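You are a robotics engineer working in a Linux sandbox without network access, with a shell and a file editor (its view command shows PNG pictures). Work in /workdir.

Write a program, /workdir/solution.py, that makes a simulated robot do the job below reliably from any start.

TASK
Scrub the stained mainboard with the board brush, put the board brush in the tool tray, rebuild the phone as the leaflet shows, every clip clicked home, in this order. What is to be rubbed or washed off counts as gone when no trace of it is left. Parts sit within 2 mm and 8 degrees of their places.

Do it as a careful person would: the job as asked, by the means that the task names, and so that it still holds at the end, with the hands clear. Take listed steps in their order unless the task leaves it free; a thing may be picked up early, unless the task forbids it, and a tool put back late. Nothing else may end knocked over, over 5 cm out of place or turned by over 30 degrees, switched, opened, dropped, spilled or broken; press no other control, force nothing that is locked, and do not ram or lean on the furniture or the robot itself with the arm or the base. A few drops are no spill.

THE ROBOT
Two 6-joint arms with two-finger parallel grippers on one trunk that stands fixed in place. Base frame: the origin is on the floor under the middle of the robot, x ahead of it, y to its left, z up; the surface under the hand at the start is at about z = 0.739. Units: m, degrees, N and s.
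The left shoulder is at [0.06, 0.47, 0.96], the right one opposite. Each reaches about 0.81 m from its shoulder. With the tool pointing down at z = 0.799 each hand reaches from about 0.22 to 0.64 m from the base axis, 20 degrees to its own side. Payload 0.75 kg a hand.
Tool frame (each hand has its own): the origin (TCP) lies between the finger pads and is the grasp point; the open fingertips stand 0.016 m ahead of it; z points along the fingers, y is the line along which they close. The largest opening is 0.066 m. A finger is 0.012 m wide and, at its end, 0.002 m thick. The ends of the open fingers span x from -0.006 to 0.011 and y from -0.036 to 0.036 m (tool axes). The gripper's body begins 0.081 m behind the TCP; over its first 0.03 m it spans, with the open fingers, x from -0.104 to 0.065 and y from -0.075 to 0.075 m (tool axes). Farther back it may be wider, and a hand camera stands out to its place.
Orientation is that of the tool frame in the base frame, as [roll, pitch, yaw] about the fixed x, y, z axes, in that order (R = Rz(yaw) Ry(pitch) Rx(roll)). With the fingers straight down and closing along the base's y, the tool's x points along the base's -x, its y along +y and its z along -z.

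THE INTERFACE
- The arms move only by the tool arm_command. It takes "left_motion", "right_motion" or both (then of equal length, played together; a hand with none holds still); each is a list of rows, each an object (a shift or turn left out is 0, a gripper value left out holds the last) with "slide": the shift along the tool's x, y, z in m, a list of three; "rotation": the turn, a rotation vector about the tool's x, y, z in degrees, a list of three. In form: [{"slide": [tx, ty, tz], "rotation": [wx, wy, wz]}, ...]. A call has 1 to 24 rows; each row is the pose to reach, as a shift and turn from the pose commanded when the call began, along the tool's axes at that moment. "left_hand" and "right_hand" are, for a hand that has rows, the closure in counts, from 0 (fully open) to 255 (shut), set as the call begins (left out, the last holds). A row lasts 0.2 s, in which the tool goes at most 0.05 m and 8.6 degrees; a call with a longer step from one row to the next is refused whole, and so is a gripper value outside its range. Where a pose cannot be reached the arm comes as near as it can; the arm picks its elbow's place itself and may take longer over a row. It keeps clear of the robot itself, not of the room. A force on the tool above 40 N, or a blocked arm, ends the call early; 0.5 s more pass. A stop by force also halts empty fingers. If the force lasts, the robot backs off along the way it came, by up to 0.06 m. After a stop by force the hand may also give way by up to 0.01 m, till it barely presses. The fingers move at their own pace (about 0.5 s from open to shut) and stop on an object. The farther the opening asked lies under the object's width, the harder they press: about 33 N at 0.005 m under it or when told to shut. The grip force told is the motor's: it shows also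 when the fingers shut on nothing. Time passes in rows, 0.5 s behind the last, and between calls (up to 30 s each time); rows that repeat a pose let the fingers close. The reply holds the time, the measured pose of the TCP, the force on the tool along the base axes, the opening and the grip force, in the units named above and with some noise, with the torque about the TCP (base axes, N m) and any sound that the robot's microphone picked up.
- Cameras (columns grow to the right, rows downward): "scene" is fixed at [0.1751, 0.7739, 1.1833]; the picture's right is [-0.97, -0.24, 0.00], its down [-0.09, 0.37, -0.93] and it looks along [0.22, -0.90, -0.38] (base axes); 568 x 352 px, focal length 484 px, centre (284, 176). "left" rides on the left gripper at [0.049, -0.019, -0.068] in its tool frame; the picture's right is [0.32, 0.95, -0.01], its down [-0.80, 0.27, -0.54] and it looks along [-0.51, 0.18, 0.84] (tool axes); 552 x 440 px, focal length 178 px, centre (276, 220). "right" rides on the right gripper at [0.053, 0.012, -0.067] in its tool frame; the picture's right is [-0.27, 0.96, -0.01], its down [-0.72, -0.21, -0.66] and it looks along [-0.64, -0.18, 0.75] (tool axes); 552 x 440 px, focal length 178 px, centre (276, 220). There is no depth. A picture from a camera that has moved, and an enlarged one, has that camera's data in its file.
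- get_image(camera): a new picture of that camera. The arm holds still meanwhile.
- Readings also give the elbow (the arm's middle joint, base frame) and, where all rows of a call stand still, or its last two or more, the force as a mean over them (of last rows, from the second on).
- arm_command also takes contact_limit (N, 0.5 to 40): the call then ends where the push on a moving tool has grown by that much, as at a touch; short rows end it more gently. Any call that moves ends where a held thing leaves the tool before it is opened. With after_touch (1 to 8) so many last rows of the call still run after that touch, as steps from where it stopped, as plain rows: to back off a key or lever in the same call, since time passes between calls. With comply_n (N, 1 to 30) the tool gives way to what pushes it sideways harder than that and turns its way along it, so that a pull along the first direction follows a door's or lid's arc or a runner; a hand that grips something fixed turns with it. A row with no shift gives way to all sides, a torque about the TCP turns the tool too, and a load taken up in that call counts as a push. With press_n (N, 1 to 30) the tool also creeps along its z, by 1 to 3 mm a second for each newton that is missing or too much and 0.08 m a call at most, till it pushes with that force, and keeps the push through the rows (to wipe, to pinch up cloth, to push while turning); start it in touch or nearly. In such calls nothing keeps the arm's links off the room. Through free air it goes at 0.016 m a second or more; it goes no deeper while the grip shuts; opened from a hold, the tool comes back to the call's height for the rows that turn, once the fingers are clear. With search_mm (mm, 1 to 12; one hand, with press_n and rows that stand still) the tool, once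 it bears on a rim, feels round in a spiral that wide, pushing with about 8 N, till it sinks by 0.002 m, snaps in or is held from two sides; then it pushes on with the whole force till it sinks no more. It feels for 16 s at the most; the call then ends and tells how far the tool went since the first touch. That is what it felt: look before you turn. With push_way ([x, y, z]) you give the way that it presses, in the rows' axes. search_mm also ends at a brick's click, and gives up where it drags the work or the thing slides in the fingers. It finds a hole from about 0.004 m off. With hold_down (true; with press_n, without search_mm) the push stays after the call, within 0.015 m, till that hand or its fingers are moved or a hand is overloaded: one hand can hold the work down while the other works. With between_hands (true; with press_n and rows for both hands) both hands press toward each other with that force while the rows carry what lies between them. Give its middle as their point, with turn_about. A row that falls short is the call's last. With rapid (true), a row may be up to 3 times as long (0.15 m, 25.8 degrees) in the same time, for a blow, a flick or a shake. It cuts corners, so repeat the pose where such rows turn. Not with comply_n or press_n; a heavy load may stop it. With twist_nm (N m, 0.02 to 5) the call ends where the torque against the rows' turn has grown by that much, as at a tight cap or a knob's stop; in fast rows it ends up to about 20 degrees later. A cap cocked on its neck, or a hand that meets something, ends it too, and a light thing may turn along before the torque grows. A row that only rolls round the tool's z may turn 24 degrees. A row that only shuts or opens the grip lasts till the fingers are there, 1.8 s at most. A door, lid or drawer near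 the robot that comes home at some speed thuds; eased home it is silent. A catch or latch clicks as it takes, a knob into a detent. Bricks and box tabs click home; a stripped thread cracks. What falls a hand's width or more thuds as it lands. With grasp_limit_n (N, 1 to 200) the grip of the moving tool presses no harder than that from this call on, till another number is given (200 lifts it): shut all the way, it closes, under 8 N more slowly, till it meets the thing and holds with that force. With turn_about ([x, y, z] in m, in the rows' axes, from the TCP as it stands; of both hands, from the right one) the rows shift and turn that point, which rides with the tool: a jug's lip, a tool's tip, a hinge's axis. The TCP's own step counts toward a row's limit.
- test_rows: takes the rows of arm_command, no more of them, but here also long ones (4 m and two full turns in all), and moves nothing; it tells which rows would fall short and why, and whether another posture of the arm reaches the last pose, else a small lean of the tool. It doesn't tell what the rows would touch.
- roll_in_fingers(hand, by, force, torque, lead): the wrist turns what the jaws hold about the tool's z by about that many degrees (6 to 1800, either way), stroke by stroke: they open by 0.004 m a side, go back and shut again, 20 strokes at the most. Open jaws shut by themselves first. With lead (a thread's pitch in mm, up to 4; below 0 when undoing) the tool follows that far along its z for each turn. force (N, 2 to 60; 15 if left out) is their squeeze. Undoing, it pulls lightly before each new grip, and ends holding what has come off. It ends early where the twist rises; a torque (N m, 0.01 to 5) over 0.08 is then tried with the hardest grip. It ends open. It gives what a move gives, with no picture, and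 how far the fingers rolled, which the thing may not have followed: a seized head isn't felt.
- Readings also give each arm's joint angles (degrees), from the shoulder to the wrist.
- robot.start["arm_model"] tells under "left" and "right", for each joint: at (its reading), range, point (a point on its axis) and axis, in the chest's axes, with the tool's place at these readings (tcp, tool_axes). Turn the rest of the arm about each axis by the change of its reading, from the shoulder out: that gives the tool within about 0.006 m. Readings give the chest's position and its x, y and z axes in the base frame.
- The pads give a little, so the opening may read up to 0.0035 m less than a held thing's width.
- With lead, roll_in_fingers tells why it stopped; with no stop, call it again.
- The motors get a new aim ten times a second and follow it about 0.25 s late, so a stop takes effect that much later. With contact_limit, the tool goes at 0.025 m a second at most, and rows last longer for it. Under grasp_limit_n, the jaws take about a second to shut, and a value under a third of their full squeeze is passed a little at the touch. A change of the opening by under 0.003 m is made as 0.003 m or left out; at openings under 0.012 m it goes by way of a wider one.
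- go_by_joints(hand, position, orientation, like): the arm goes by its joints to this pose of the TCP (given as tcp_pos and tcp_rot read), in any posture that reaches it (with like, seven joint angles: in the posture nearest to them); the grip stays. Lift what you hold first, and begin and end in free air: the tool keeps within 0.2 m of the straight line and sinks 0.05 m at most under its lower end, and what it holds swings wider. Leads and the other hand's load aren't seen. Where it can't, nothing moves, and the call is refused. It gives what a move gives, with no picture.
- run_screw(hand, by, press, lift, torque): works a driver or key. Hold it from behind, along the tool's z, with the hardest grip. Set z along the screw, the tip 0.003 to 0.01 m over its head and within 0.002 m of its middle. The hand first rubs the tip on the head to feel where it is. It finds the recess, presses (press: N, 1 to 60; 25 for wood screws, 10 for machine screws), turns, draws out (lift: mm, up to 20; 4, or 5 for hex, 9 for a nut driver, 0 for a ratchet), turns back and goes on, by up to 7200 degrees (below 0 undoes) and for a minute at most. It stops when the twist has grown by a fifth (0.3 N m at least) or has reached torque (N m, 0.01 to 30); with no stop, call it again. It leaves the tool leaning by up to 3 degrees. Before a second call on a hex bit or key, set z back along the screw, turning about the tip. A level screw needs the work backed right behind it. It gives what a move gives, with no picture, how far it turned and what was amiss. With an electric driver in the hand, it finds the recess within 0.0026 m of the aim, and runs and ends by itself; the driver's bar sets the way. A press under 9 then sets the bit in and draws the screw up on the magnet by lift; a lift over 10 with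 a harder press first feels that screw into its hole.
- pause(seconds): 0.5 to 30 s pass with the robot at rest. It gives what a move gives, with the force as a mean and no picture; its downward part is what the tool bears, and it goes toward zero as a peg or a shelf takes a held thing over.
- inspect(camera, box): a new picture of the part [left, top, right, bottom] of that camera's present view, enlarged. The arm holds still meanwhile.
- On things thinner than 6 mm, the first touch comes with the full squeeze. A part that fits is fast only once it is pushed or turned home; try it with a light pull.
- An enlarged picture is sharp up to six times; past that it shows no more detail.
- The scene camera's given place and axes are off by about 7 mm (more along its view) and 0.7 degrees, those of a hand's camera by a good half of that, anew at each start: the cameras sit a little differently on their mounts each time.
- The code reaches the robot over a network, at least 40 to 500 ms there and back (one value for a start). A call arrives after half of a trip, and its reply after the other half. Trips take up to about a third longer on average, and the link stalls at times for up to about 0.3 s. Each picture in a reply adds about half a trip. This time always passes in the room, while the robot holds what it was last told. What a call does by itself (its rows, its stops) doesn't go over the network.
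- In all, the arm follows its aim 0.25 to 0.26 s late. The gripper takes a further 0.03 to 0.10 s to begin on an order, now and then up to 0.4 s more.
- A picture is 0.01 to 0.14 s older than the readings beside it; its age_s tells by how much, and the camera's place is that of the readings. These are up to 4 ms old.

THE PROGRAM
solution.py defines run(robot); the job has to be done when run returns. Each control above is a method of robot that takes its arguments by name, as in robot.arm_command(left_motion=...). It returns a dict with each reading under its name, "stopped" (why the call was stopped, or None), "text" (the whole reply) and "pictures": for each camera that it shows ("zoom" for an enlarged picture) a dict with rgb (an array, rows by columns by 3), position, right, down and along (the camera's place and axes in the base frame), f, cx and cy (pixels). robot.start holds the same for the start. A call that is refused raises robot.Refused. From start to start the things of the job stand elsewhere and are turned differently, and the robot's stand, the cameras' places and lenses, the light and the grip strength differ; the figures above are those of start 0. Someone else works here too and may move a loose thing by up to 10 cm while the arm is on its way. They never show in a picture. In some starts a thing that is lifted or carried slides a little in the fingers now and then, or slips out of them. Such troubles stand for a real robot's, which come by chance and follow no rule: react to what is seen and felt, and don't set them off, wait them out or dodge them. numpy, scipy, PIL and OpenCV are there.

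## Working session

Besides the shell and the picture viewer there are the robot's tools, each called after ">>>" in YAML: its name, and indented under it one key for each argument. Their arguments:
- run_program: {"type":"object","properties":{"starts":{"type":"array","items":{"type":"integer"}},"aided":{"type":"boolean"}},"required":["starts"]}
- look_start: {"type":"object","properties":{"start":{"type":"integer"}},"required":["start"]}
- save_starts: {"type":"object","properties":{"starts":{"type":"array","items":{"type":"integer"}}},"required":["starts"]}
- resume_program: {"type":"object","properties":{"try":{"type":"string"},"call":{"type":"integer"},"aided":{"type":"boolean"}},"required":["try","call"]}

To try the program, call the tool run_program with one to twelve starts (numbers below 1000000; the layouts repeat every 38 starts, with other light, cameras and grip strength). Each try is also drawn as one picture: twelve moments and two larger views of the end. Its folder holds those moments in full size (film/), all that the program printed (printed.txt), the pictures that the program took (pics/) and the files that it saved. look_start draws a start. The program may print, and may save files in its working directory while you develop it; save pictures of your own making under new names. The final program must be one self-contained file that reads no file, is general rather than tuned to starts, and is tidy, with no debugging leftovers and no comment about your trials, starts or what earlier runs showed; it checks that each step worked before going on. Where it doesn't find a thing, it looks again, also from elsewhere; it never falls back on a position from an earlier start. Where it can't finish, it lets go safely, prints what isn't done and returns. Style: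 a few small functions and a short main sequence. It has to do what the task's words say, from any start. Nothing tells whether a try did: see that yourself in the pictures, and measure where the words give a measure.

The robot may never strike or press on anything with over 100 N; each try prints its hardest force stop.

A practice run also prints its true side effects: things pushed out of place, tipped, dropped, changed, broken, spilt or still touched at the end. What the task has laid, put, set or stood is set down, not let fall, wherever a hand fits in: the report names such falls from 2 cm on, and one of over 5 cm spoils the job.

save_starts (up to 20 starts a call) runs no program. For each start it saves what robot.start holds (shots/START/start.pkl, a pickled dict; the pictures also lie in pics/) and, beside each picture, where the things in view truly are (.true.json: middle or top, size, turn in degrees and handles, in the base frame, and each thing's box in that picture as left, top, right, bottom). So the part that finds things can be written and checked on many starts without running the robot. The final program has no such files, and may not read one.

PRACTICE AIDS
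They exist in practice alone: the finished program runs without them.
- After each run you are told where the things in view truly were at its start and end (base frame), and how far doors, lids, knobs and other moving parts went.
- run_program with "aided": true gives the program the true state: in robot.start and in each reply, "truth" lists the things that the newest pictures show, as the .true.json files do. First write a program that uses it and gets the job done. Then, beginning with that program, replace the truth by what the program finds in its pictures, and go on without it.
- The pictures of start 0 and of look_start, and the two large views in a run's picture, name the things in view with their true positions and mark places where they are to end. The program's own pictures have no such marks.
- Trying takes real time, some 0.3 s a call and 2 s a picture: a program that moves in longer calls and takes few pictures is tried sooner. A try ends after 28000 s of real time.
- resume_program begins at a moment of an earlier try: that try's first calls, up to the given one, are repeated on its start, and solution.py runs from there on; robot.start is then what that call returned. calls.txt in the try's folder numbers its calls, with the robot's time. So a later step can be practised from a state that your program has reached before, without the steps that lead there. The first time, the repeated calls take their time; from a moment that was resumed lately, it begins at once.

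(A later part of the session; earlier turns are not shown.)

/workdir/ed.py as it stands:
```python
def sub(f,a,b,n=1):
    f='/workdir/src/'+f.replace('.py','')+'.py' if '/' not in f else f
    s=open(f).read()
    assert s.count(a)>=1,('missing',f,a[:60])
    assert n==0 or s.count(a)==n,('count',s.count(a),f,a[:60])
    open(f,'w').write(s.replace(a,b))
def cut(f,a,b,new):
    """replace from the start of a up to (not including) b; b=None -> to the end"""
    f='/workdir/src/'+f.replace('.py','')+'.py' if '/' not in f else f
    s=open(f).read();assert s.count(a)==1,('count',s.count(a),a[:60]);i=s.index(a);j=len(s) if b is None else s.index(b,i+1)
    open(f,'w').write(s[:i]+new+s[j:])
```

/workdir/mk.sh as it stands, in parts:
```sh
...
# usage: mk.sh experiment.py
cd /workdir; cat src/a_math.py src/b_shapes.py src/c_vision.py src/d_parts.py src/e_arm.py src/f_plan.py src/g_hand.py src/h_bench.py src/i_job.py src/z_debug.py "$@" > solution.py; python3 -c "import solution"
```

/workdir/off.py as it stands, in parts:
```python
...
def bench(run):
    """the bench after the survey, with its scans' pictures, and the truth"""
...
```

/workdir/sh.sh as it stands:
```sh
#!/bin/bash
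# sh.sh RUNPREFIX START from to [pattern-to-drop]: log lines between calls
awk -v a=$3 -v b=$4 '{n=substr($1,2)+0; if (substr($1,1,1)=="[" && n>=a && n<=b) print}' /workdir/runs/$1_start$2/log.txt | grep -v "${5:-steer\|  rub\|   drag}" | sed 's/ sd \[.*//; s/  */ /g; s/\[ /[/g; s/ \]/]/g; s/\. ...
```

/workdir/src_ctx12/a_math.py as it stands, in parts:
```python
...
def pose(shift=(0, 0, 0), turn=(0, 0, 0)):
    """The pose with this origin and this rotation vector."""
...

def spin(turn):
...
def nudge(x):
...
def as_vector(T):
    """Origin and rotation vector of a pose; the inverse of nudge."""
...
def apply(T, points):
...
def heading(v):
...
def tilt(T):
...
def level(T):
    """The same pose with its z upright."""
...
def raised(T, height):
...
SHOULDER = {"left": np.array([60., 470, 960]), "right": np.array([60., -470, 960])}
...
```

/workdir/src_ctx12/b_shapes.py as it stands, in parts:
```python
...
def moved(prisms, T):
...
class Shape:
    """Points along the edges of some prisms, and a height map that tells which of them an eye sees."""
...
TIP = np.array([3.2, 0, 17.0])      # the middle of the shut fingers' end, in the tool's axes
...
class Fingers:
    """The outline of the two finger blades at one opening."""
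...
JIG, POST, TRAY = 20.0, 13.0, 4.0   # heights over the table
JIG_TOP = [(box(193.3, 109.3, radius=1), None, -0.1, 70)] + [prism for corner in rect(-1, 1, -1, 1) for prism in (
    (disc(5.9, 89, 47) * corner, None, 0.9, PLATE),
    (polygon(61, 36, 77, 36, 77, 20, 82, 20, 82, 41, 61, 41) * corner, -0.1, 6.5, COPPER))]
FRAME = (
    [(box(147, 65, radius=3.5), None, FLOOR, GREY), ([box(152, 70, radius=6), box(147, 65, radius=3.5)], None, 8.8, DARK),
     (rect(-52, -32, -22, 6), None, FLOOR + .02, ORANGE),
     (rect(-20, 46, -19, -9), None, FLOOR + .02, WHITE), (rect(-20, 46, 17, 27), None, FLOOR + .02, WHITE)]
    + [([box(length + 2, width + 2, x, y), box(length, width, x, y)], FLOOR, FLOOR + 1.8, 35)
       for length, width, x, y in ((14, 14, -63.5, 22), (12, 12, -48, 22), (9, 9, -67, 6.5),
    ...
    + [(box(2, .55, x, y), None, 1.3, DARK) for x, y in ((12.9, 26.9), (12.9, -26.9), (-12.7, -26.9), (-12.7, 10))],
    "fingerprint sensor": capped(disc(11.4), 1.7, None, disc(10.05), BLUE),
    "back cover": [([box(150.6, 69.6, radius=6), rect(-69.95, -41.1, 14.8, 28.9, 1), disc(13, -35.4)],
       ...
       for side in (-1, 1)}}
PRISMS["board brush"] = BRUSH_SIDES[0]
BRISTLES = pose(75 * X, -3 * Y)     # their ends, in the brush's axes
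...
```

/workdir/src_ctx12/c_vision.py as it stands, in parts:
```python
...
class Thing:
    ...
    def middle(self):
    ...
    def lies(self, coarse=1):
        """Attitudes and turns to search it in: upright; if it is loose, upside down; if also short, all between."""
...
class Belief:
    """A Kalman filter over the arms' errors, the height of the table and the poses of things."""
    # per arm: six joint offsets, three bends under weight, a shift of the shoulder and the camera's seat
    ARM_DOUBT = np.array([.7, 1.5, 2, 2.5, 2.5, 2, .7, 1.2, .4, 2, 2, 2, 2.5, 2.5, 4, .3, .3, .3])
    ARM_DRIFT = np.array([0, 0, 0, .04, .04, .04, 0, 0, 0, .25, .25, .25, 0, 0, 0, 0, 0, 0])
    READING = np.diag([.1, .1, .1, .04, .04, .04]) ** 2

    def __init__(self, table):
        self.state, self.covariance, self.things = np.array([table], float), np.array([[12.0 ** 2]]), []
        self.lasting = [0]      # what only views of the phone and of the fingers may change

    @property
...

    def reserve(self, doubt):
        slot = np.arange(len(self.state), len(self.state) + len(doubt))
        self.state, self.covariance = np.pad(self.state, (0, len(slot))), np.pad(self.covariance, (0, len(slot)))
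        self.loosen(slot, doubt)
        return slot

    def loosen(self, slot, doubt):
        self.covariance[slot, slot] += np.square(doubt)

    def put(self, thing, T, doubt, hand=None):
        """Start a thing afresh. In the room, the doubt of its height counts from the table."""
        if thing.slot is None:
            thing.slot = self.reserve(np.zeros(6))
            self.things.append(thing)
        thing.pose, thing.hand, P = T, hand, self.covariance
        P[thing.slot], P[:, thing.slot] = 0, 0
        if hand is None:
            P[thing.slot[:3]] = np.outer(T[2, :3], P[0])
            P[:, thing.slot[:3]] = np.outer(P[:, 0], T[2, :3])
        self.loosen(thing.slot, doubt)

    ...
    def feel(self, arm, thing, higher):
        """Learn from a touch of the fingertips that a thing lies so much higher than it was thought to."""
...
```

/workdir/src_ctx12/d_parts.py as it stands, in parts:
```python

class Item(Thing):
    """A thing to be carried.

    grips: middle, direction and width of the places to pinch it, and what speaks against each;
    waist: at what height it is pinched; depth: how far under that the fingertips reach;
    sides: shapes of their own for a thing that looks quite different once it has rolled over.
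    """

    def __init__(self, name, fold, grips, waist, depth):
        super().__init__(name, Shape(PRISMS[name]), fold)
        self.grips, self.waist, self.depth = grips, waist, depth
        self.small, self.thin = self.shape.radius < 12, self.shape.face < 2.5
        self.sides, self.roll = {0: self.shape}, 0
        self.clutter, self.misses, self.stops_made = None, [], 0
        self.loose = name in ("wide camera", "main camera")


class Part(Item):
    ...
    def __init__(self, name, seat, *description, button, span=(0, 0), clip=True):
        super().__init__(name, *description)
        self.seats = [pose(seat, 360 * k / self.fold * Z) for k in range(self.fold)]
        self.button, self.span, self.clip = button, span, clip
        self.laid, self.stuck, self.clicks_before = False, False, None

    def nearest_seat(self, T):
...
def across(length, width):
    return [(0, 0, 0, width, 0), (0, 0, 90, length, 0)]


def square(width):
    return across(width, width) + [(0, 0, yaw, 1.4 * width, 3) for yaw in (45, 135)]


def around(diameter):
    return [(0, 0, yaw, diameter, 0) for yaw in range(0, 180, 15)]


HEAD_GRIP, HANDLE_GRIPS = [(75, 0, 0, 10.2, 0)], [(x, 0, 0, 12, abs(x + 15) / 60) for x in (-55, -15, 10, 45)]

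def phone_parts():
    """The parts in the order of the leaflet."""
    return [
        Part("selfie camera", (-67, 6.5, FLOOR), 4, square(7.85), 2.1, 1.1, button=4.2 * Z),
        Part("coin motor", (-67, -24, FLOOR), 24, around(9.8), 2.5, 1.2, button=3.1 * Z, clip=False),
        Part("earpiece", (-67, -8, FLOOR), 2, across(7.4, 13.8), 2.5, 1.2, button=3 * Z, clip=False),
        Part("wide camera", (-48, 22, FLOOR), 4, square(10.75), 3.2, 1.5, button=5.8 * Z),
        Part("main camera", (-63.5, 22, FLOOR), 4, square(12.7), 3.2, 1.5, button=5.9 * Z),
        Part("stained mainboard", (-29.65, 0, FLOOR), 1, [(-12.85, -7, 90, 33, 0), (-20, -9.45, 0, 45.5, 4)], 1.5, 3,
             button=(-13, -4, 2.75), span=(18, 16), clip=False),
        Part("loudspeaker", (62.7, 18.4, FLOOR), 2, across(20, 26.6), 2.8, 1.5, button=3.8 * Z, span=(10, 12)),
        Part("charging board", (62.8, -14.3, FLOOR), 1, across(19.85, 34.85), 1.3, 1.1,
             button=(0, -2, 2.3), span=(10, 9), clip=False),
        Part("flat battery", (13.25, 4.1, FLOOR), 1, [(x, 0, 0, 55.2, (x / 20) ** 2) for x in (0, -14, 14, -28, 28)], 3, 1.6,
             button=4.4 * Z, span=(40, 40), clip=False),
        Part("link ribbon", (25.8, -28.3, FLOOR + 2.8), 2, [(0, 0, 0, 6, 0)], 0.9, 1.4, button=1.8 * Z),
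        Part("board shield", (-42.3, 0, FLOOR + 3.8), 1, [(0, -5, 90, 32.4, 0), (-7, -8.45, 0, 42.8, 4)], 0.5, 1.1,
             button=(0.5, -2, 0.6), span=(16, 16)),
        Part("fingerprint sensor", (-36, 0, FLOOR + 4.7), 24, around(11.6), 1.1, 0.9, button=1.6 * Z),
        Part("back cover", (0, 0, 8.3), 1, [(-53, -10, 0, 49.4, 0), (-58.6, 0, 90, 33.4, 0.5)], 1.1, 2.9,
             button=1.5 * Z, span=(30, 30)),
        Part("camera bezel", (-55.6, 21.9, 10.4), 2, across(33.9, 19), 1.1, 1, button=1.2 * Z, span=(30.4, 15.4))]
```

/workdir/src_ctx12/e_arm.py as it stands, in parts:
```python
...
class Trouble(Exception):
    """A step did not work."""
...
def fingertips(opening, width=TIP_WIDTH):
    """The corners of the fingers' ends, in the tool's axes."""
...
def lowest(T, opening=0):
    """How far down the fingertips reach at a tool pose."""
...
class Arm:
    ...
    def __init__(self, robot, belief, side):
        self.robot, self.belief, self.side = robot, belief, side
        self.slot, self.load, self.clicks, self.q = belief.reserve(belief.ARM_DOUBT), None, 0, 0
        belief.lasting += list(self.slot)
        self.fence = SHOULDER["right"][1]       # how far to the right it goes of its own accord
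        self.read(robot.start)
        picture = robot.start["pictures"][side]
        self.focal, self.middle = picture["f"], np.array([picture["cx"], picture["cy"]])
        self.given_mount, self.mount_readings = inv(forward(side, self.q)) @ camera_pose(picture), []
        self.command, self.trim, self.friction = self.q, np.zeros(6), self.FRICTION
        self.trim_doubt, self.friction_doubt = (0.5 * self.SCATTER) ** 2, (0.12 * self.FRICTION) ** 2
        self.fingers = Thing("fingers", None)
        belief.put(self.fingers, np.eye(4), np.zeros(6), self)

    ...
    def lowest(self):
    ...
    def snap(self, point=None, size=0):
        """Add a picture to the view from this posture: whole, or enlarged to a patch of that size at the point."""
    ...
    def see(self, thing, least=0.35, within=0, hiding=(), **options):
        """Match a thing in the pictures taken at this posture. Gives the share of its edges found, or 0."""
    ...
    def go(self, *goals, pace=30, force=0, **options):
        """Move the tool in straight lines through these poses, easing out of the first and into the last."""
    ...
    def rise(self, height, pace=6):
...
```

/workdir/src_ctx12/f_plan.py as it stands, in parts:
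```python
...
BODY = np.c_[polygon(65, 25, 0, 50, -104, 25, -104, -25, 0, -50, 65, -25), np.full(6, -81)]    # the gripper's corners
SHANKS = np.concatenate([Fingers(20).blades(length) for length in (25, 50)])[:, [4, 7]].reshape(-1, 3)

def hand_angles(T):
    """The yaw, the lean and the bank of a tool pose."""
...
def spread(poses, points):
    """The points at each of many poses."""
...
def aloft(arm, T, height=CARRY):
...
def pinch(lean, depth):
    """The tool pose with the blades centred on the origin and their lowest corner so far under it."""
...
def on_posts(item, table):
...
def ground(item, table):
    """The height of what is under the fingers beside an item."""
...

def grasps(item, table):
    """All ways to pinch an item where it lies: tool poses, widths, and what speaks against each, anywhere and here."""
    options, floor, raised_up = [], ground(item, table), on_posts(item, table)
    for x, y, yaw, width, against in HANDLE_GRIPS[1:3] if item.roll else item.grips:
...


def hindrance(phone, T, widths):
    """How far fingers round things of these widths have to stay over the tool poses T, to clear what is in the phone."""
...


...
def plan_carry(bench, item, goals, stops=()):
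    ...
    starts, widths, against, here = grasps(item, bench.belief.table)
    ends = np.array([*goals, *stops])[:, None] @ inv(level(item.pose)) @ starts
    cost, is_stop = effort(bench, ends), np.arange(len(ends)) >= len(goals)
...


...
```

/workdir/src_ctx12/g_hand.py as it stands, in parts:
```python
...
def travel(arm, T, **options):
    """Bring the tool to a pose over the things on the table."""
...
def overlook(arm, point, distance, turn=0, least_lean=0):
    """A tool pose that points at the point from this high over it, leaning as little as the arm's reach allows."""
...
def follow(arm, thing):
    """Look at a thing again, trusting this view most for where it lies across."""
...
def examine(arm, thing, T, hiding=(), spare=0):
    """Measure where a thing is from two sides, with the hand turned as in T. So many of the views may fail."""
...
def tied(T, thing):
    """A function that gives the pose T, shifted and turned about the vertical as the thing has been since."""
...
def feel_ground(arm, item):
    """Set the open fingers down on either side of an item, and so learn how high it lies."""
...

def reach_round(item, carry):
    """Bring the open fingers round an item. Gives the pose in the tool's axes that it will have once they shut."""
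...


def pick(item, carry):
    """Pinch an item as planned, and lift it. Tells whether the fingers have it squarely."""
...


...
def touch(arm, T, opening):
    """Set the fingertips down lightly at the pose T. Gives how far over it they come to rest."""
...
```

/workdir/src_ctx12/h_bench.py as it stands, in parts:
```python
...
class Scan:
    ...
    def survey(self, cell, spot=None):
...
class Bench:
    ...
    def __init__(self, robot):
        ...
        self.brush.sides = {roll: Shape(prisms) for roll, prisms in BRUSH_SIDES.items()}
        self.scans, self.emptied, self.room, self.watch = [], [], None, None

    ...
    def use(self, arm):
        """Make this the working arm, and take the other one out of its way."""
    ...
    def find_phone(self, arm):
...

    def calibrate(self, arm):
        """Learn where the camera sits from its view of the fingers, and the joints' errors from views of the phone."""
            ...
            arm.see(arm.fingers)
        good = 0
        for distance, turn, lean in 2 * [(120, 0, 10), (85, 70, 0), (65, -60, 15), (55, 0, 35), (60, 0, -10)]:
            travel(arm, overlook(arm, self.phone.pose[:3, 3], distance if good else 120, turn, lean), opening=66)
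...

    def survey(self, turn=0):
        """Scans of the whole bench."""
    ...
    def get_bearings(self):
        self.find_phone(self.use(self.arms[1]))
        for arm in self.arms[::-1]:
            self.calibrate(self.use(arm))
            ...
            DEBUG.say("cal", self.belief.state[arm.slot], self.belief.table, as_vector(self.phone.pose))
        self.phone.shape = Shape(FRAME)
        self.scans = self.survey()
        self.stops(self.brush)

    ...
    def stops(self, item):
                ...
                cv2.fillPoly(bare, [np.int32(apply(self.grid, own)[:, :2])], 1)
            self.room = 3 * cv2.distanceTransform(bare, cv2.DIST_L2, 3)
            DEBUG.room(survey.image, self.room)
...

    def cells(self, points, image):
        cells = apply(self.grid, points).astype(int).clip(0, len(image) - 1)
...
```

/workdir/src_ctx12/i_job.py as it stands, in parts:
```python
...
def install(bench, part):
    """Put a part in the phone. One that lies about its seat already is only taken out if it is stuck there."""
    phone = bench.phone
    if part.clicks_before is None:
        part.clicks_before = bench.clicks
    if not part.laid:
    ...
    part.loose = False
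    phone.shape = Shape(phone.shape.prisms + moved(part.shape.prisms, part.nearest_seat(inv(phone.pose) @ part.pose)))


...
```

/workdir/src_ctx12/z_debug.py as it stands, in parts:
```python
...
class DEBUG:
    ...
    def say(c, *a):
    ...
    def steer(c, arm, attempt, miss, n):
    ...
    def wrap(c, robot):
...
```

View /workdir/v/a.png

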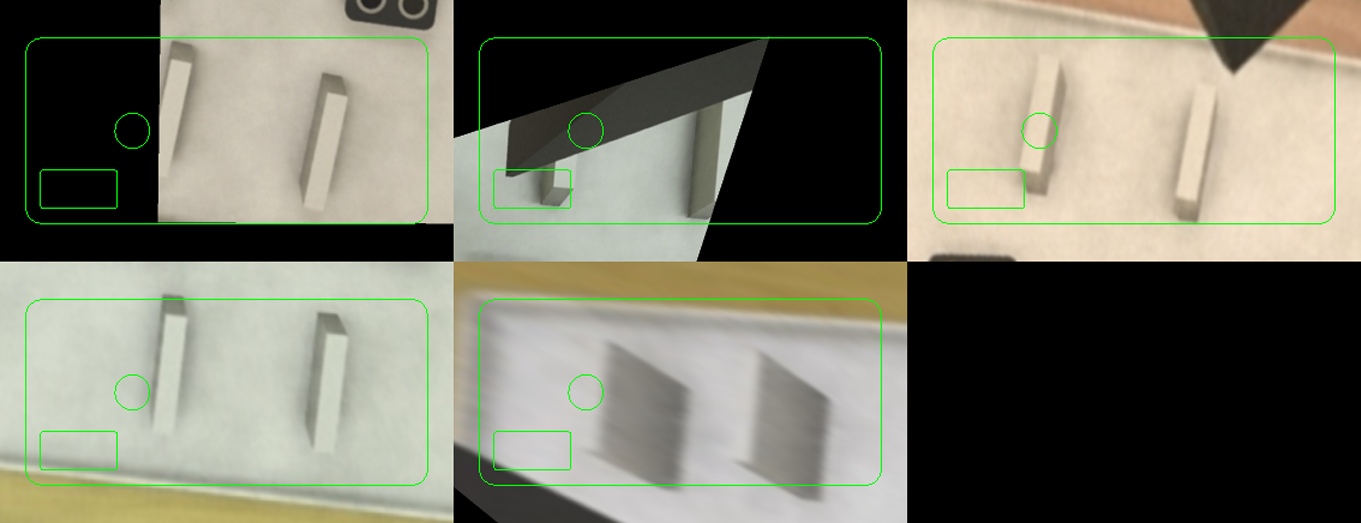

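```bash
cd /workdir
cat > e1.py <<'E'
from ed import *
sub('c_vision',"2, 2, 2, 2.5, 2.5, 4, .3, .3, .3])","2, 2, 2, 2.7, 2.7, 5.5, .35, .35, .35])")
cut('h_bench','    def calibrate(self, arm):','        good = 0\n        for distance','''    def view_fingers(self, arm):
        """Learn where the camera sits from its view of the fingers."""
        good = 0
        for x, share in ((330, 0.32), (380, 0.6), (350, 0.1)):
            travel(arm, overlook(arm, np.r_[x, share * SHOULDER[arm.side][1], self.belief.table], 90))
            for opening in (33.13, 66, 8.02):
                arm.grip(opening)
                arm.fingers.shape = Fingers(opening - 0.1)
                for side in (-1, 1) if opening > 30 else (0,):
                    arm.snap(apply(arm.tool, TIP + [0, side * opening / 2, -5]), 45)
                good += arm.see(arm.fingers, 0.65) > 0
            if good > 1:
                return
        raise Trouble(f"the {arm.side} camera does not make out the fingers")

    def calibrate(self, arm):
        """Learn the errors of an arm's joints from views of the phone."""
        self.view_fingers(arm)
''')
sub('h_bench','''        self.find_phone(self.use(self.arms[1]))
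''','''        for arm in self.arms:
            self.belief.loosen(arm.slot, self.belief.ARM_DOUBT)
        self.find_phone(self.use(self.arms[1]))
''')
sub('e_arm',"belief.reserve(belief.ARM_DOUBT)","belief.reserve(len(belief.ARM_DOUBT))")
cut('c_vision','    def reserve(self, doubt):','    def loosen','''    def reserve(self, count):
        self.state, self.covariance = np.pad(self.state, (0, count)), np.pad(self.covariance, (0, count))
        return np.arange(len(self.state))[-count:]

''')
sub('c_vision',"self.reserve(np.zeros(6))","self.reserve(6)")
sub('h_bench','''        self.phone.shape = Shape(FRAME)
        self.scans''','''        self.scans''')
sub('h_bench',"        self.scans, self.emptied, self.room, self.watch = [], [], None, None","        self.fitted, self.scans, self.emptied, self.room, self.watch = list(FRAME), [], [], None, None")
sub('i_job','''    phone = bench.phone
    if part.clicks_before''','''    phone = bench.phone
    phone.shape = Shape(JIG_TOP * part.broad + bench.fitted)
    if part.clicks_before''')
sub('i_job',"    phone.shape = Shape(phone.shape.prisms + moved(part.shape.prisms, part.nearest_seat(inv(phone.pose) @ part.pose)))",
"    bench.fitted += moved(part.shape.prisms, part.nearest_seat(inv(phone.pose) @ part.pose))")
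# grips
sub('d_parts','''class Item(Thing):
    """A thing to be carried.

    grips: middle, direction and width of the places to pinch it, and what speaks against each;
    waist''','''# A place to pinch a thing: its middle, direction and width, what speaks against it, and how deep the fingers may go.
Grip = namedtuple("Grip", "x y yaw width against depth", defaults=(0, np.inf))


class Item(Thing):
    """A thing to be carried.

    waist''')
sub('d_parts',"        self.laid, self.stuck, self.clicks_before = False, False, None","        self.broad = self.shape.radius > 60     # it hides the whole frame\n        self.laid, self.stuck, self.clicks_before = False, False, None")
sub('d_parts',"[(0, 0, 0, width, 0), (0, 0, 90, length, 0)]","[Grip(0, 0, 0, width), Grip(0, 0, 90, length)]")
sub('d_parts',"[(0, 0, yaw, 1.4 * width, 3)","[Grip(0, 0, yaw, 1.4 * width, 3)")
sub('d_parts',"[(0, 0, yaw, diameter, 0)","[Grip(0, 0, yaw, diameter)")
sub('d_parts',"[(75, 0, 0, 10.2, 0)], [(x, 0, 0, 12,","[Grip(75, 0, 0, 10.2)], [Grip(x, 0, 0, 12,")
sub('d_parts',"[(-12.85, -7, 90, 33, 0), (-20, -9.45, 0, 45.5, 4)], 1.5, 3,\n             button","[Grip(-12.85, -7, 90, 33), Grip(-20, -9.45, 0, 45.5, 4)],\n             1.5, 3, button")
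sub('d_parts',"[(x, 0, 0, 55.2, (x / 20) ** 2) for x in (0, -14, 14, -28, 28)], 3, 1.6,\n             button","[Grip(x, 0, 0, 55.2, (x / 20) ** 2) for x in (0, -14, 14, -28, 28)],\n             3, 1.6, button")
sub('d_parts',"[(0, 0, 0, 6, 0)]","[Grip(0, 0, 0, 6)]")
sub('d_parts',"[(0, -5, 90, 32.4, 0), (-7, -8.45, 0, 42.8, 4)]","[Grip(0, -5, 90, 32.4), Grip(-7, -8.45, 0, 42.8, 4)]")
sub('d_parts',"[(-53, -10, 0, 49.4, 0), (-58.6, 0, 90, 33.4, 0.5)], 1.1, 2.9,\n             button=1.5 * Z","[Grip(-56.5, -9.6, 0, 48.8), Grip(-58.9, 0, 90, 32.3, 5, 0.9)], 1.1, 3.2,\n             button=2 * Z")
cut('f_plan','def grasps(item, table):','def hindrance','''def lies_true(item):
    """Whether an item is so large and flat that its tilt can be trusted, and the hand has to follow it."""
    return isinstance(item, Part) and not item.small


def grasps(item, table):
    """All ways to pinch an item where it lies: tool poses, widths, and what speaks against each, anywhere and here."""
    options, floor, raised_up = [], ground(item, table), on_posts(item, table)
    for grip in HANDLE_GRIPS[1:3] if item.roll else item.grips:
        centre, closing = apply(item.pose, [grip.x, grip.y, item.waist]), (item.pose @ spin(grip.yaw * Z))[:3, 1]
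        slope = closing[2] * (lies_true(item) and abs(closing[2]) < 0.55)
        jaws = pose(centre, (heading(closing) - 90) * Z) @ spin(np.degrees(np.arcsin(slope)) * X)
        fingers = Fingers(grip.width + 6).outline()[::7]
        for lean in range(-40, 51, 5):
            T = pinch(lean, min(item.depth, grip.depth, centre[2] - abs(slope) * grip.width / 2 - floor))
            for flip, shift in product((0, 180), (0,) if item.thin else (0, -3.5, 3.5)):
                G = jaws @ spin(flip * Z) @ pose(shift * X) @ T
                on_item = inv(item.pose) @ G
                crowded = 1e3 * (3 <= grip.against < 5) if raised_up else 25 * item.clutter(apply(on_item, fingers))
                missed = sum(np.exp(-(norm(as_vector(inv(on_item) @ M)[3:]) / 25) ** 2) for M in item.misses)
                edge_on = item.thin * (max(0, 28 - abs(apply(on_item, CAMERA)[2])) / 6) ** 2
                options.append((G, grip.width, grip.against + abs(shift) / 4,
                                15 * closing[2] ** 2 + crowded + 2 * missed + edge_on))
    return [np.array(column) for column in zip(*options)]


''')
sub('f_plan',"SHANKS =","CAMERA = np.array([51, 0, -68])\nSHANKS =")
sub('f_plan',"@ inv(level(item.pose)) @ starts","@ inv(item.pose if lies_true(item) else level(item.pose)) @ starts")
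cut('g_hand','def reach_round(item, carry):','def pick(item','''def feel_middle(arm, part, T):
    """Touch the middle of a broad part with the hand turned as in T, and so learn how high it lies."""
    button = apply(part.pose, part.button)
    T = pose(button - apply(T, TIP)) @ T
    higher = touch(arm, raised(T, button[2] - lowest(T)), 20)
    DEBUG.say("FEEL", part.name, "%.2f" % higher, "lean %.0f" % hand_angles(arm.tool)[1], arm.side, arm.force)
    arm.belief.feel(arm, part, higher)
    arm.rise(12, pace=5)


def reach_round(item, carry):
    """Bring the open fingers round an item. Gives the pose in the tool's axes that it will have once they shut."""
    arm, table, grasp, pads = carry.arm, carry.arm.belief.table, tied(carry.start, item), fingertips(carry.width)
    examine(arm, item, grasp())
    item.misses.append(inv(item.pose) @ grasp())
    raised_up, in_phone, is_part = on_posts(item, table), item.foot > table + JIG + 1.5, isinstance(item, Part)
    flat = abs(wrap(tilt(item.pose), 180)) < max(3, 150 / max(15, item.shape.radius))
    if raised_up and is_part and item.broad:
        feel_middle(arm, item, grasp())
    opening = carry.width + 8 + 5 * raised_up - 3 * in_phone
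    above = 3 + apply(item.pose, item.shape.hull)[:, 2].max() - lowest(grasp())
    arm.go(aloft(arm, grasp()), raised(grasp(), above + 3), opening=opening)
    follow(arm, item)
    arm.steer(raised(grasp(), above), pads, 1, 2, 15, turn=0.6 if item.thin else 2.5)
    item.loose = True
    if is_part and flat and (item.thin or not in_phone) and not (raised_up and item.shape.radius > 40):
        feel_ground(arm, item)
    goal = lowest(grasp(), opening)
    if item.thin and not flat:
        arm.rise(goal - 1.5 - arm.lowest, pace=3)
    elif goal > ground(item, table) + 0.6 or abs(arm.lowest - goal) > 1.5:
        arm.rise(goal - arm.lowest, pace=4)
        follow(arm, item)
        arm.steer(grasp(), pads * [0.3, 0.5, 1], 0.7 if item.small else 1.3, 0.4 - 0.18 * item.thin + item.roughness[2], 20)
    else:
        follow(arm, item)
    DEBUG.say("before", as_vector(inv(grasp()) @ arm.tool), "low %.2f" % (arm.lowest - item.foot), arm.force)
    return nudge(as_vector(inv(arm.tool) @ grasp()) * [1, 0, 1, 0, 1, 0]) @ inv(grasp()) @ item.pose


''')
cut('h_bench','            self.room = 3 * cv2.distanceTransform','    def cells','''            self.room = 3 * np.subtract(*(cv2.distanceTransform(mask, cv2.DIST_L2, 3) for mask in (bare, 1 - bare)))
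            DEBUG.room(survey.image, self.room)
        random, corners = np.random.default_rng(len(self.emptied)), item.shape.corners()
        spots = random.uniform([230, -260, self.belief.table], [self.phone.pose[0, 3] + 30, 260, self.belief.table], (4000, 3))
        spots = spots[np.argsort(-self.room[self.cells(spots, self.room)].clip(0, 30), kind="stable")[:400]]
        places = np.array([pose(spot, yaw * Z) for spot in spots for yaw in np.arange(random.uniform(0, 15), 360 / item.fold, 15)])
        outline = np.concatenate([np.linspace(corners, np.roll(corners, k, 0), 10) for k in (1, 2)]).reshape(-1, 3)
        room = self.room[self.cells(spread(places, outline), self.room)].min(1)
        return random.permutation(places[room >= min(14, np.sort(room)[-60 - 60 * item.stops_made])])[:240]

''')
E
python3 e1.py && grep -n "def corners" -A4 src/b_shapes.py && python3 names.py; grep -n "def room" -A4 src/z_debug.py | cut -c1-220;  grep -n "def rel" -A12 src/z_debug.py | cut -c1-220
```

```text
84:    def corners(self, least=5):
85-        low, high = np.minimum(self.low, -least), np.maximum(self.high, least)
86-        return np.c_[rect(low[0], high[0], low[1], high[1]), np.zeros(4)]
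87-
88-    def cast(self, eye, points):
68:    def room(c, image, room):
69-        im = np.uint8((image[..., ::-1] - 12).clip(0, 255)); im[room == 0, 1] //= 2; im[room > 25, 0] = 255
70-        cv2.imwrite('room%d.png' % c.calls, im.transpose(1, 0, 2)[::-1, ::-1])
71-
72-    @classmethod
89:    def rel(c, n):
90-        if n not in c.truth: return ()
91-        return np.round(as_vector(inv(c.tpose('phone frame')) @ c.tpose(n))[[0, 1, 2, 5]], 1), 'tilt', c.truth[n]['tilt']
92-
93-    @classmethod
94-    def inspected(c, bench, item, point, height, score, T, sights):
95-        c.n += 1; t = c.truth.get(item.name)
96-        c.say('INSPECT', c.n, item.name + (' roll %d' % item.roll if item.roll else ''), 'h%d' % height, 'score %.2f' % score, 'like', c.guesses[-1][0], np.round(T[:3, 3] - bench.belief.table * Z, 1), 'off %.0f' % nor
97-              *(('true', np.round(np.array(t['centre'][:2]) * 1000), t['tilt'], t['yaw']) if t else ()))
98-        im = np.hstack([draw_fit(v, item.shape, inv(e) @ T, None, 150, '%d %s %.2f' % (c.n, item.name[:12], score)) for v, e in sights])
99-        c.keep('fit', c.n, item.name, [v.ids for v, e in sights], [v.screens for v, e in sights], [e for v, e in sights], point, T, score, 0, cv2.imencode('.png', np.vstack([im, 0 * im]))[1], bench.arm.side, bench.arm
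100-
101-    @classmethod
```

```bash
cd /workdir && cat > e1.py <<'E'
from ed import *
sub('f_plan',"(3 <= grip.against < 5)","(grip.against >= 3)")
sub('d_parts',"32.3, 5, 0.9)","32.3, 2.5, 0.9)")
sub('h_bench',"np.sort(room)[-60 - 60 * item.stops_made])","np.sort(room)[-60 - 60 * item.stops_made:][0])")
sub('z_debug',"im[room == 0, 1]","im[room <= 0, 1]")
E
python3 e1.py; ./sh.sh 041 1051 255 760 "steer\|  rub\|   drag\| load \|TEXT\|rose\|fit.*brush q" | sed 's/board brush//; s/INSPECT/I/; s/score //; s/ like [.0-9]*//' | cut -c1-110 | awk 'NR<=14 || NR>=36' | head -50
```

```text
[259] I 34  roll -90 h134 0.93 [376.1 120.6 -0.4] off 41 tilt 2 yaw -66 true [381 122.] 90 -59.0
[263] CHANGES [9.04]
[269] I 35  roll 90 h134 1.45 [377.6 121.1 1.5] off 33 tilt 8 yaw -57 true [381 122.] 90 -59.0
[276] plan  left STOP [-57 -5 0.] [-87 -5 -55.] 12 cost 2.8
[285] fit 36 l  q 0.64 s 3.3 [-0.79 4.56 3.79 14.4 1.55 -1.94]
[289] fit 37 l  q 0.57 s 3.4 [3.7 1.44 -7.03 0.89 0.43 0.21]
[292] fit 38 l  q 0.74 s 2.5 [3.87 -0.18 -3.68 1.52 0.9 0.5]
[296] fit 39 l  q 0.71 s 2.7 [3.12 -0.86 -1.96 -2.4 2.11 0.49]
[296] before [1.24 0.32 0.61 -0.04 -0.51 0.32] low 5.73 [-0.4 3.1 3.8]
[297] SHUT  8.9 of 12.0
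[298] fit 40 l  held q 0.71 s 2.8 [3.19 0.75 0.33 -7.42 2.06 4.99]
[310] I 41  roll 180 h134 1.34 [276 110.6 0.1] off 22 tilt 7 yaw -86 true [276 109.] 142 -88.0
[317] plan  left STOP [-86 -5 0.] [-86 -5 -55.] 12 cost 2.8
[325] fit 42 l  q 0.66 s 0.9 [1.47 -0.39 -1.08 2.96 0.5 -0.32]
[419] before [-0.32 -0.59 0.22 0.21 -0.31 -0.19] low 6.02 [-1 0.3 -0.4]
[420] SHUT  12.6 of 12.0
[421] fit 58 l  held q 0.70 s 1.5 [-1.68 0.91 -0.65 7.65 -2.05 0.44]
[433] I 59  roll 180 h134 1.34 [313.3 113.6 -0.] off 6 tilt 3 yaw -83 true [315 113.] 172 -83.0
[440] plan  left STOP [-83 -5 0.] [-84 -5 -55.] 12 cost 2.8
[448] fit 60 l  q 0.70 s 2.2 [0.53 -0.52 -0.14 -8.08 2.03 -0.56]
[452] fit 61 l  q 0.65 s 3.2 [-0.4 1.31 -2.25 6.91 2.76 1.2]
[455] fit 62 l  q 0.73 s 2.4 [0.65 0.49 -3.22 -1.06 2.04 0.13]
[459] fit 63 l  q 0.68 s 1.5 [-0.64 1.13 -2.12 6 -0.47 -0.26]
[460] before [-0.38 0.65 1.39 -0.05 -0.55 -0.32] low 4.90 [1.4 -2.8 -1.6]
[461] SHUT  12.6 of 12.0
[462] fit 64 l  held q 0.70 s 1.3 [-0.62 1 -1.76 8.42 -0.25 -0.13]
[474] I 65  roll 180 h134 1.37 [291.4 103.4 -0.1] off 6 tilt 1 yaw -81 true [293 102.] 172 -82.0
[481] plan  left STOP [-81 -5 0.] [-81 -5 -55.] 12 cost 2.8
[489] fit 66 l  q 0.69 s 2.6 [1.46 -0.85 -1.04 -11.15 2.17 -0.7]
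[493] fit 67 l  q 0.63 s 2.2 [-0.18 1.44 -1.18 7.04 1.74 0.8]
[497] fit 68 l  q 0.72 s 1.9 [-0.3 1.55 -2.08 7.8 -1.25 -0.18]
[501] fit 69 l  q 0.70 s 1.5 [0.65 0.69 -2.22 -0.9 1.15 0.15]
[502] before [0.77 -0.73 0.81 -0.06 -0.49 0.04] low 5.45 [0.4 0.3 -1.5]
[503] SHUT  12.6 of 12.0
[504] fit 70 l  held q 0.70 s 1.3 [-0.81 1.13 -1.61 7.42 -0.15 0.87]
[516] I 71  roll 180 h134 1.37 [306.2 114.3 0.3] off 5 tilt 3 yaw -80 true [308 114.] 172 -81.0
[523] plan  left STOP [-80 -5 0.] [-85 -5 -55.] 12 cost 2.7
[531] fit 72 l  q 0.66 s 2.7 [0.8 -0.75 -0.75 -11.97 2.37 -0.54]
[535] fit 73 l  q 0.62 s 2.2 [-0.56 1.07 -1.4 6.47 1.75 0.99]
[539] fit 74 l  q 0.70 s 1.5 [-0.35 0.91 -3.22 2.92 0.12 -0.01]
[543] fit 75 l  q 0.70 s 2.5 [0.45 0.34 -2.85 -3.53 2.23 0.33]
[544] before [-0.1 -0.34 1.19 -0.26 -0.84 0.25] low 5.08 [1.8 -2.6 -0.7]
[545] SHUT  12.6 of 12.0
[546] fit 76 l  held q 0.70 s 0.8 [-0.79 0.06 -1.55 -1.4 0.1 0.6]
[558] I 77  roll 180 h134 1.33 [283.7 107.3 0.5] off 8 tilt 6 yaw -82 true [284 106.] 142 -85.0
[565] plan  left STOP [-82 -5 0.] [-86 -5 -55.] 12 cost 2.8
[573] fit 78 l  q 0.63 s 1.3 [1.3 -0.29 -1.86 3.02 0.98 -0.17]
[577] fit 79 l  q 0.62 s 3.2 [0.75 2.41 -2.1 17.74 1.76 0.98]
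[582] fit 80 l  q 0.68 s 4.2 [-0.14 2.06 2.78 26.82 2.21 -0.29]
[586] fit 81 l  q 0.67 s 2.2 [-1.25 1.34 -0.58 14.74 -0.9 0.03]
```

```bash
cd /workdir; f(){ ./sh.sh 041 $1 $2 $3 "steer\|  rub\|   drag\| load \|TEXT\|rose\|  fit\|before" | sed 's/INSPECT/I/; s/score //; s/ like [.0-9]*//; s/ yaw [-0-9]*//; s/fingerprint sensor/fp/; s/ off [0-9]*//; s/TROUBLE the/T/' | cut -c1-80 | tr '\n' ';'; echo; echo; }; f 1056 212 1500; f 1053 795 1100; f 1058 436 920
```

```text
[216] DROPPED selfie [-0 3.] [-121.9 17.7 -20 -171.] tilt 180 h 5;[222] I 26 selfie h51 1.54 [518.5 177.8 4.9] tilt 178 true [519 176.] 180 104.0;[229] plan selfie left STOP [-256 -35 0.] [62 55 0.] 7.85 cost 12.2;[248] FEEL selfie -0.17 lean -36 left [3 -0.3 10.1];[254] SHUT selfie 7.0 of 7.8;[267] I 32 selfie h51 1.56 [381.7 135.5 4.9] tilt 179 true [382 134.] 180 13.0;[274] plan selfie left STOP [13 50 0.] [-53 -40 0.] 7.85 cost 12.3;[292] FEEL selfie 0.23 lean 50 left [1.9 0.3 8.];[298] SHUT selfie 7.0 of 7.8;[311] I 38 selfie h51 1.26 [270.8 192.9 3.7] tilt 91 true [270 194.] 90 -52.0;[318] plan selfie left STOP [-52 5 0.] [59 -35 0.] 7.85 cost 6.1;[343] SHUT selfie 7.0 of 7.8;[356] I 44 selfie h51 1.49 [397 89.8 -0.1] tilt 1 true [397 89.] 0 -119.0;[356] plan selfie left direct [-29 10 0.] [-84 10 -0.] 7.85 cost 0.3;[372] FEEL selfie -0.21 lean 10 left [-5.2 6 11.2];[384] SHUT selfie 7.0 of 7.8;[388] HOLDS selfie tilt 0;[393] DROPPED selfie [1 1.] [-67.7 6.9 5 -82.] tilt 0 h 4;[399] I 51 selfie h51 0.96 [512.4 120.3 2.6] tilt 67 true [513 121.] 0 -167.0;[404] CHANGES [28.4 27.68 9.58 5.66 4.2];[410] I 52 selfie h51 0.95 [510.3 128.3 21.6] tilt 69 true [513 121.] 0 -167.0;[417] plan selfie left STOP [-83 5 0.] [63 50 0.] 7.85 cost 18.3;[457] SHUT selfie 0.0 of 7.8;[457] T fingers missed the selfie;[466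] I 57 selfie h51 0.80 [515.9 118.1 21.8] tilt 3 true [513 120.] 0 -168.0;[471] CHANGES [3.5 3.27 2.92 2.71 2.68];[480] I 58 selfie h51 0.44 [474.7 -96.5 3.7] tilt 89 true [513 120.] 0 -168.0;[489] I 59 selfie h51 0.98 [488.8 125 13.5] tilt 88 true [513 120.] 0 -168.0;[496] plan selfie left STOP [-86 15 0.] [57 -35 0.] 7.85 cost 112.5;[504] T selfie is not where it was;[513] I 61 selfie h51 0.99 [493.2 113.4 26.6] tilt 113 true [513 120.] 0 -168.0;[518] CHANGES [4.39 3.89 2.89 2.15 1.76];[527] I 62 selfie h51 -0.01 [624.3 -109.6 15.1] tilt 50 true [513 120.] 0 -168.0;[533] I 63 selfie h51 0.60 [285.2 -114.9 18.] tilt 109 true [513 120.] 0 -168.0;[539] I 64 selfie h51 0.80 [589.5 -106.2 17.5] tilt 111 true [513 120.] 0 -168.0;[545] I 65 selfie h51 0.56 [240.1 -50.4 -15.3] tilt 91 true [513 120.] 0 -168.0;[561] I 66 selfie h280 1.01 [433.3 -20.2 5.] tilt 10 true [513 120.] 0 -168.0;[567] I 67 selfie h280 0.54 [550.7 252.3 14.] tilt 19 true [513 120.] 0 -168.0;[573] I 68 selfie h280 0.61 [498.1 236.6 15.] tilt 132 true [513 120.] 0 -168.0;[586] I 69 selfie h280 1.04 [433.3 -18.9 5.7] tilt 10 true [513 120.] 0 -168.0;[592] I 70 selfie h280 0.49 [420.4 212.4 15.3] tilt 26 true [513 120.] 0 -168.0;[601] I 71 selfie h280 1.11 [503.5 -21.4 23.8] tilt 117 true [513 120.] 0 -168.0;[607] I 72 selfie h51 0.97 [504.2 -19.4 20.6] tilt 95 true [513 120.] 0 -168.0;[607] FAILED selfie no survey;[619] I 73 selfie h51 0.94 [510.3 127.9 21.8] tilt 69 true [513 120.] 0 -168.0;[625] I 74 fp h280 1.51 [421 212.1 13.5] tilt 8 true [421 210.] 0 -89.0;[631] I 75 fp h50 1.68 [420.4 211.9 12.8] tilt 1 true [421 210.] 0 -89.0;[631] plan fp left direct [-35 10 0.] [-39 10 -0.] 11.6 cost 0.1;[649] FEEL fp -0.39 lean 10 left [-4.2 3.7 18.9];[659] SHUT fp 10.9 of 11.6;[663] HOLDS fp tilt 1;[668] DROPPED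 fp [-0 -8.] [-50.5 -11.8 3 -11.] tilt 0 h 2;[674] I 82 fp h50 1.43 [496 104.1 22.9] tilt 0 true [496 102.] 0 -95.0;[681] plan fp left direct [-121 15 0.] [-54 15 -0.] 11.6 cost 3.5;[703] FEEL fp 1.87 lean 15 left [-5.8 4.6 13.4];[708] SHUT fp 0.0 of 11.6;[708] T fingers missed the fp;[717] I 87 fp h50 1.48 [499.7 102.4 22.8] tilt 1 true [500 101.] 0 -96.0;[724] plan fp left direct [-75 10 0.] [-54 10 -0.] 11.6 cost 4.7;[743] FEEL fp 0.04 lean 11 left [-3.9 2.4 13.1];[746] SHUT fp 10.9 of 11.6;[750] HOLDS fp tilt 0;[755] DROPPED fp [-2 1.] [-40.4 -1.8 3 15.] tilt 0 h 2;[761] I 94 fp h50 1.34 [505.9 94.4 23.] tilt 0 true [506 93.] 0 -69.0;[761] plan fp left direct [-78 5 0.] [-39 5 -0.] 11.6 cost 2.7;[780] FEEL fp 0.83 lean 5 left [-11 8.5 11.6];[784] SHUT fp 10.9 of 11.6;[788] HOLDS fp tilt 0;[793] DROPPED fp [-9 -5.] [-36 -9.9 3 5.] tilt 180 h 2;[799] I 101 fp h50 1.15 [522.3 80.3 19.] tilt 79 true [500 88.] 180 -80.0;[805] I 102 coin motor h280 1.35 [494.6 236.7 12.8] tilt 20 true [495 234.] 0 10;[811] I 103 coin motor h51 1.36 [494.7 236.1 12.2] tilt 4 true [495 234.] 0 106.;[811] plan coin motor left direct [-43 -5 0.] [-54 -5 -0.] 9.8 cost 1.4;[812] ;

[797] DROPPED earpiece [-1 19.] [-35.7 11.7 12 -176.] tilt 14 h 5;[803] I 97 earpiece h53 1.44 [487.7 49.6 18.5] tilt 12 true [488 52.] 14 87.0;[810] plan earpiece left STOP [87 -10 0.] [-61 0 0.] 13.8 cost 4.7;[836] SHUT earpiece 13.3 of 13.8;[849] I 103 earpiece h53 1.68 [282.9 65.7 -0.3] tilt 1 true [283 66.] 0 -54.0;[849] plan earpiece right direct [-234 15 0.] [85 15 0.] 13.8 cost 0.9;[870] FEEL earpiece 1.03 lean 15 right [-5.4 -9.8 14.2];[878] SHUT earpiece 13.3 of 13.8;[882] HOLDS earpiece tilt 0;[887] DROPPED earpiece [-51 -14.] [37 -88.1 -6 -124.] tilt 90 h 8;[893] I 110 earpiece h53 0.97 [448.6 0.4 29.7] tilt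 116 true [380 -8.] 90 139.0;[898] CHANGES [23.35 22.11 2.79 2.01 1.54];[904] I 111 earpiece h53 1.10 [381.1 -10.1 5.1] tilt 116 true [380 -8.] 90 139.0;[911] plan earpiece left STOP [-37 30 0.] [-55 -35 0.] 13.8 cost 7.4;[937] SHUT earpiece 13.3 of 13.8;[950] I 117 earpiece h53 1.66 [300.9 128 3.4] tilt 176 true [302 128.] 180 -24.0;[957] plan earpiece left STOP [-113 50 0.] [62 -40 0.] 7.4 cost 13.0;[973] FEEL earpiece 0.79 lean 50 left [-2.1 2.7 11.2];[976] SHUT earpiece 6.2 of 7.4;[989] I 123 earpiece h53 1.33 [294 -21.5 5.4] tilt 90 true [295 -19.] 90 152.0;[996] plan earpiece left STOP [-117 35 0.] [-58 -35 0.] 7.4 cost 4.4;[1019] SHUT earpiece 6.4 of 7.4;[1031] I 129 earpiece h53 1.64 [280.1 122.4 3.6] tilt 173 true [281 123.] 180 -1;[1038] plan earpiece left STOP [-148 50 0.] [-53 -35 0.] 13.8 cost 11.0;[1053] FEEL earpiece 0.08 lean 50 left [-1.8 2.2 9.9];[1056] SHUT earpiece 13.3 of 13.8;[1069] I 135 earpiece h53 1.69 [306.1 147.4 -0.6] tilt 1 true [306 148.] 0 128.0;[1069] plan earpiece left direct [-52 -20 0.] [85 -20 0.] 13.8 cost 1.0;[1075] examine(arm, item, grasp());

[436] HOLDS loudspeaker tilt 0;[441] DROPPED loudspeaker [-23 123.] [-99.7 -229.8 -7 -104.] tilt 0 h 4;[447] I 59 loudspeaker h61 1.57 [406.1 156.8 0.3] tilt 1 true [394 281.] 0 121.0;[447] plan loudspeaker left direct [-97 15 0.] [-45 15 0.] 20.0 cost 2.6;[463] FEEL loudspeaker -0.24 lean 15 left [1.1 -0.8 7.9];[468] SHUT loudspeaker 19.1 of 20.0;[472] HOLDS loudspeaker tilt 0;[477] DROPPED loudspeaker [-22 163.] [-99.7 -229.8 -7 -104.] tilt 0 h 4;[483] I 66 loudspeaker h61 1.60 [418 116.8 -0.2] tilt 0 true [394 281.] 0 121.0;[483] plan loudspeaker left direct [-89 15 0.] [-45 15 0.] 20.0 cost 2.9;[501] FEEL loudspeaker 0.25 lean 15 left [-5.4 5.8 10.8];[511] SHUT loudspeaker 19.3 of 20.0;[515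] HOLDS loudspeaker tilt 0;[520] DROPPED loudspeaker [-49 258.] [-99.7 -229.8 -7 -104.] tilt 0 h 4;[526] I 73 loudspeaker h61 1.49 [443.4 20.3 24.9] tilt 12 true [394 281.] 0 121.;[532] I 74 selfie h280 1.52 [533.8 293.4 11.9] tilt 1 true [533 296.] 0 -71.0;[538] I 75 selfie h51 1.51 [531.9 294.3 12.8] tilt 1 true [533 296.] 0 -71.0;[538] plan selfie left direct [-71 15 0.] [-45 15 -0.] 7.85 cost 2.5;[556] FEEL selfie 0.58 lean 15 left [0.2 -0.2 9.4];[562] SHUT selfie 7.0 of 7.8;[566] HOLDS selfie tilt 0;[571] DROPPED selfie [-2 31.] [-208.6 -142.1 -7 64.] tilt 0 h 4;[577] I 82 selfie h51 1.60 [523.7 274.3 3.6] tilt 1 true [533 296.] 0 -71.0;[577] plan selfie left direct [-72 15 0.] [-45 15 -0.] 7.85 cost 2.6;[593] FEEL selfie 0.46 lean 15 left [4.1 -1.1 9.8];[601] SHUT selfie 6.9 of 7.8;[605] HOLDS selfie tilt 0;[610] DROPPED selfie [3 104.] [-208.6 -142.1 -7 64.] tilt 0 h 4;[616] I 89 selfie h51 1.43 [537.6 175.3 -0.2] tilt 1 true [533 296.] 0 -71.0;[616] plan selfie left direct [-30 15 0.] [-45 15 -0.] 7.85 cost 2.5;[633] FEEL selfie 0.37 lean 15 left [-6.2 5.1 7.6];[641] SHUT selfie 7.0 of 7.8;[645] HOLDS selfie tilt 0;[650] DROPPED selfie [-7 145.] [-208.6 -142.1 -7 64.] tilt 0 h 4;[656] I 96 selfie h51 1.37 [542.2 153.8 -0.2] tilt 1 true [533 296.] 0 -71.0;[662] I 97 fp h280 1.44 [402.5 224.8 11.2] tilt 10 true [403 228.] 0 -84.0;[668] I 98 fp h50 1.62 [400.9 226.2 13.1] tilt 1 true [403 228.] 0 -84.0;[668] plan fp left direct [-48 10 0.] [-45 10 -0.] 11.6 cost 0.2;[687] FEEL fp 0.56 lean 10 left [-3 3 7.8];[697] SHUT fp 10.9 of 11.6;[699] TROUBLE stopped in row 4 (left hand): the held thing left the tool; the co;[708] I 104 fp h50 0.94 [399.6 223.2 -3.6] tilt 38 true [403 228.] 0 -84.0;[713] CHANGES [22.44 1.68];[719] I 105 fp h50 1.05 [705.9 23.4 -2.4] tilt 40 true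 [403 228.] 0 -84.0;[726] TROUBLE no arm can carry the fp to its place;[735] I 106 fp h50 1.14 [711.5 48.9 -1.4] tilt 44 true [403 228.] 0 -84.0;[742] TROUBLE no arm can carry the fp to its place;[751] I 107 fp h50 1.08 [747.1 57 -18.] tilt 39 true [403 228.] 0 -84.0;[756] CHANGES [32 32 32 32 32.];[762] I 108 fp h50 0.09 [660 259.5 15.4] tilt 66 true [403 228.] 0 -84.0;[768] I 109 fp h50 0.08 [659.2 255.7 1.] tilt 58 true [403 228.] 0 -84.0;[774] I 110 fp h50 0.10 [663.9 254.6 5.2] tilt 56 true [403 228.] 0 -84.0;[780] I 111 fp h50 1.06 [696.3 258.6 -1.5] tilt 129 true [403 228.] 0 -84.0;[787] plan fp left STOP [-171 -35 0.] [64 50 0.] 11.6 cost 10.6;[796] T fp is not where it was;[806] I 113 fp h50 1.20 [695.3 243.2 3.9] tilt 120 true [403 228.] 0 -84.0;[813] plan fp left STOP [-173 -35 0.] [64 50 0.] 11.6 cost 10.1;[829] T fp is not where it was;[839] I 117 fp h50 1.29 [699.1 251.8 2.2] tilt 130 true [403 228.] 0 -84.0;[846] plan fp left STOP [6 40 0.] [-53 -35 0.] 11.6 cost 10.8;[864] T fp is not where it was;[864] FAILED fp the fingerprint sensor is not where it was;[873] I 121 fp h50 1.10 [396.1 222.8 9.4] tilt 77 true [403 228.] 0 -84.0;[879] I 122 coin motor h280 1.32 [482.1 234.9 11.1] tilt 14 true [483 238.] 0 96;[885] I 123 coin motor h51 1.29 [481.4 235.8 12.3] tilt 4 true [483 238.] 0 96.0;[885] plan coin motor left direct [-7 -20 0.] [75 -20 0.] 9.8 cost 1.7;[902] FEEL coin motor 1.50 lean -21 left [9.7 -4.9 11.7];[915] SHUT coin motor 0.0 of 9.8;[915] T fingers missed the coin motor;
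```

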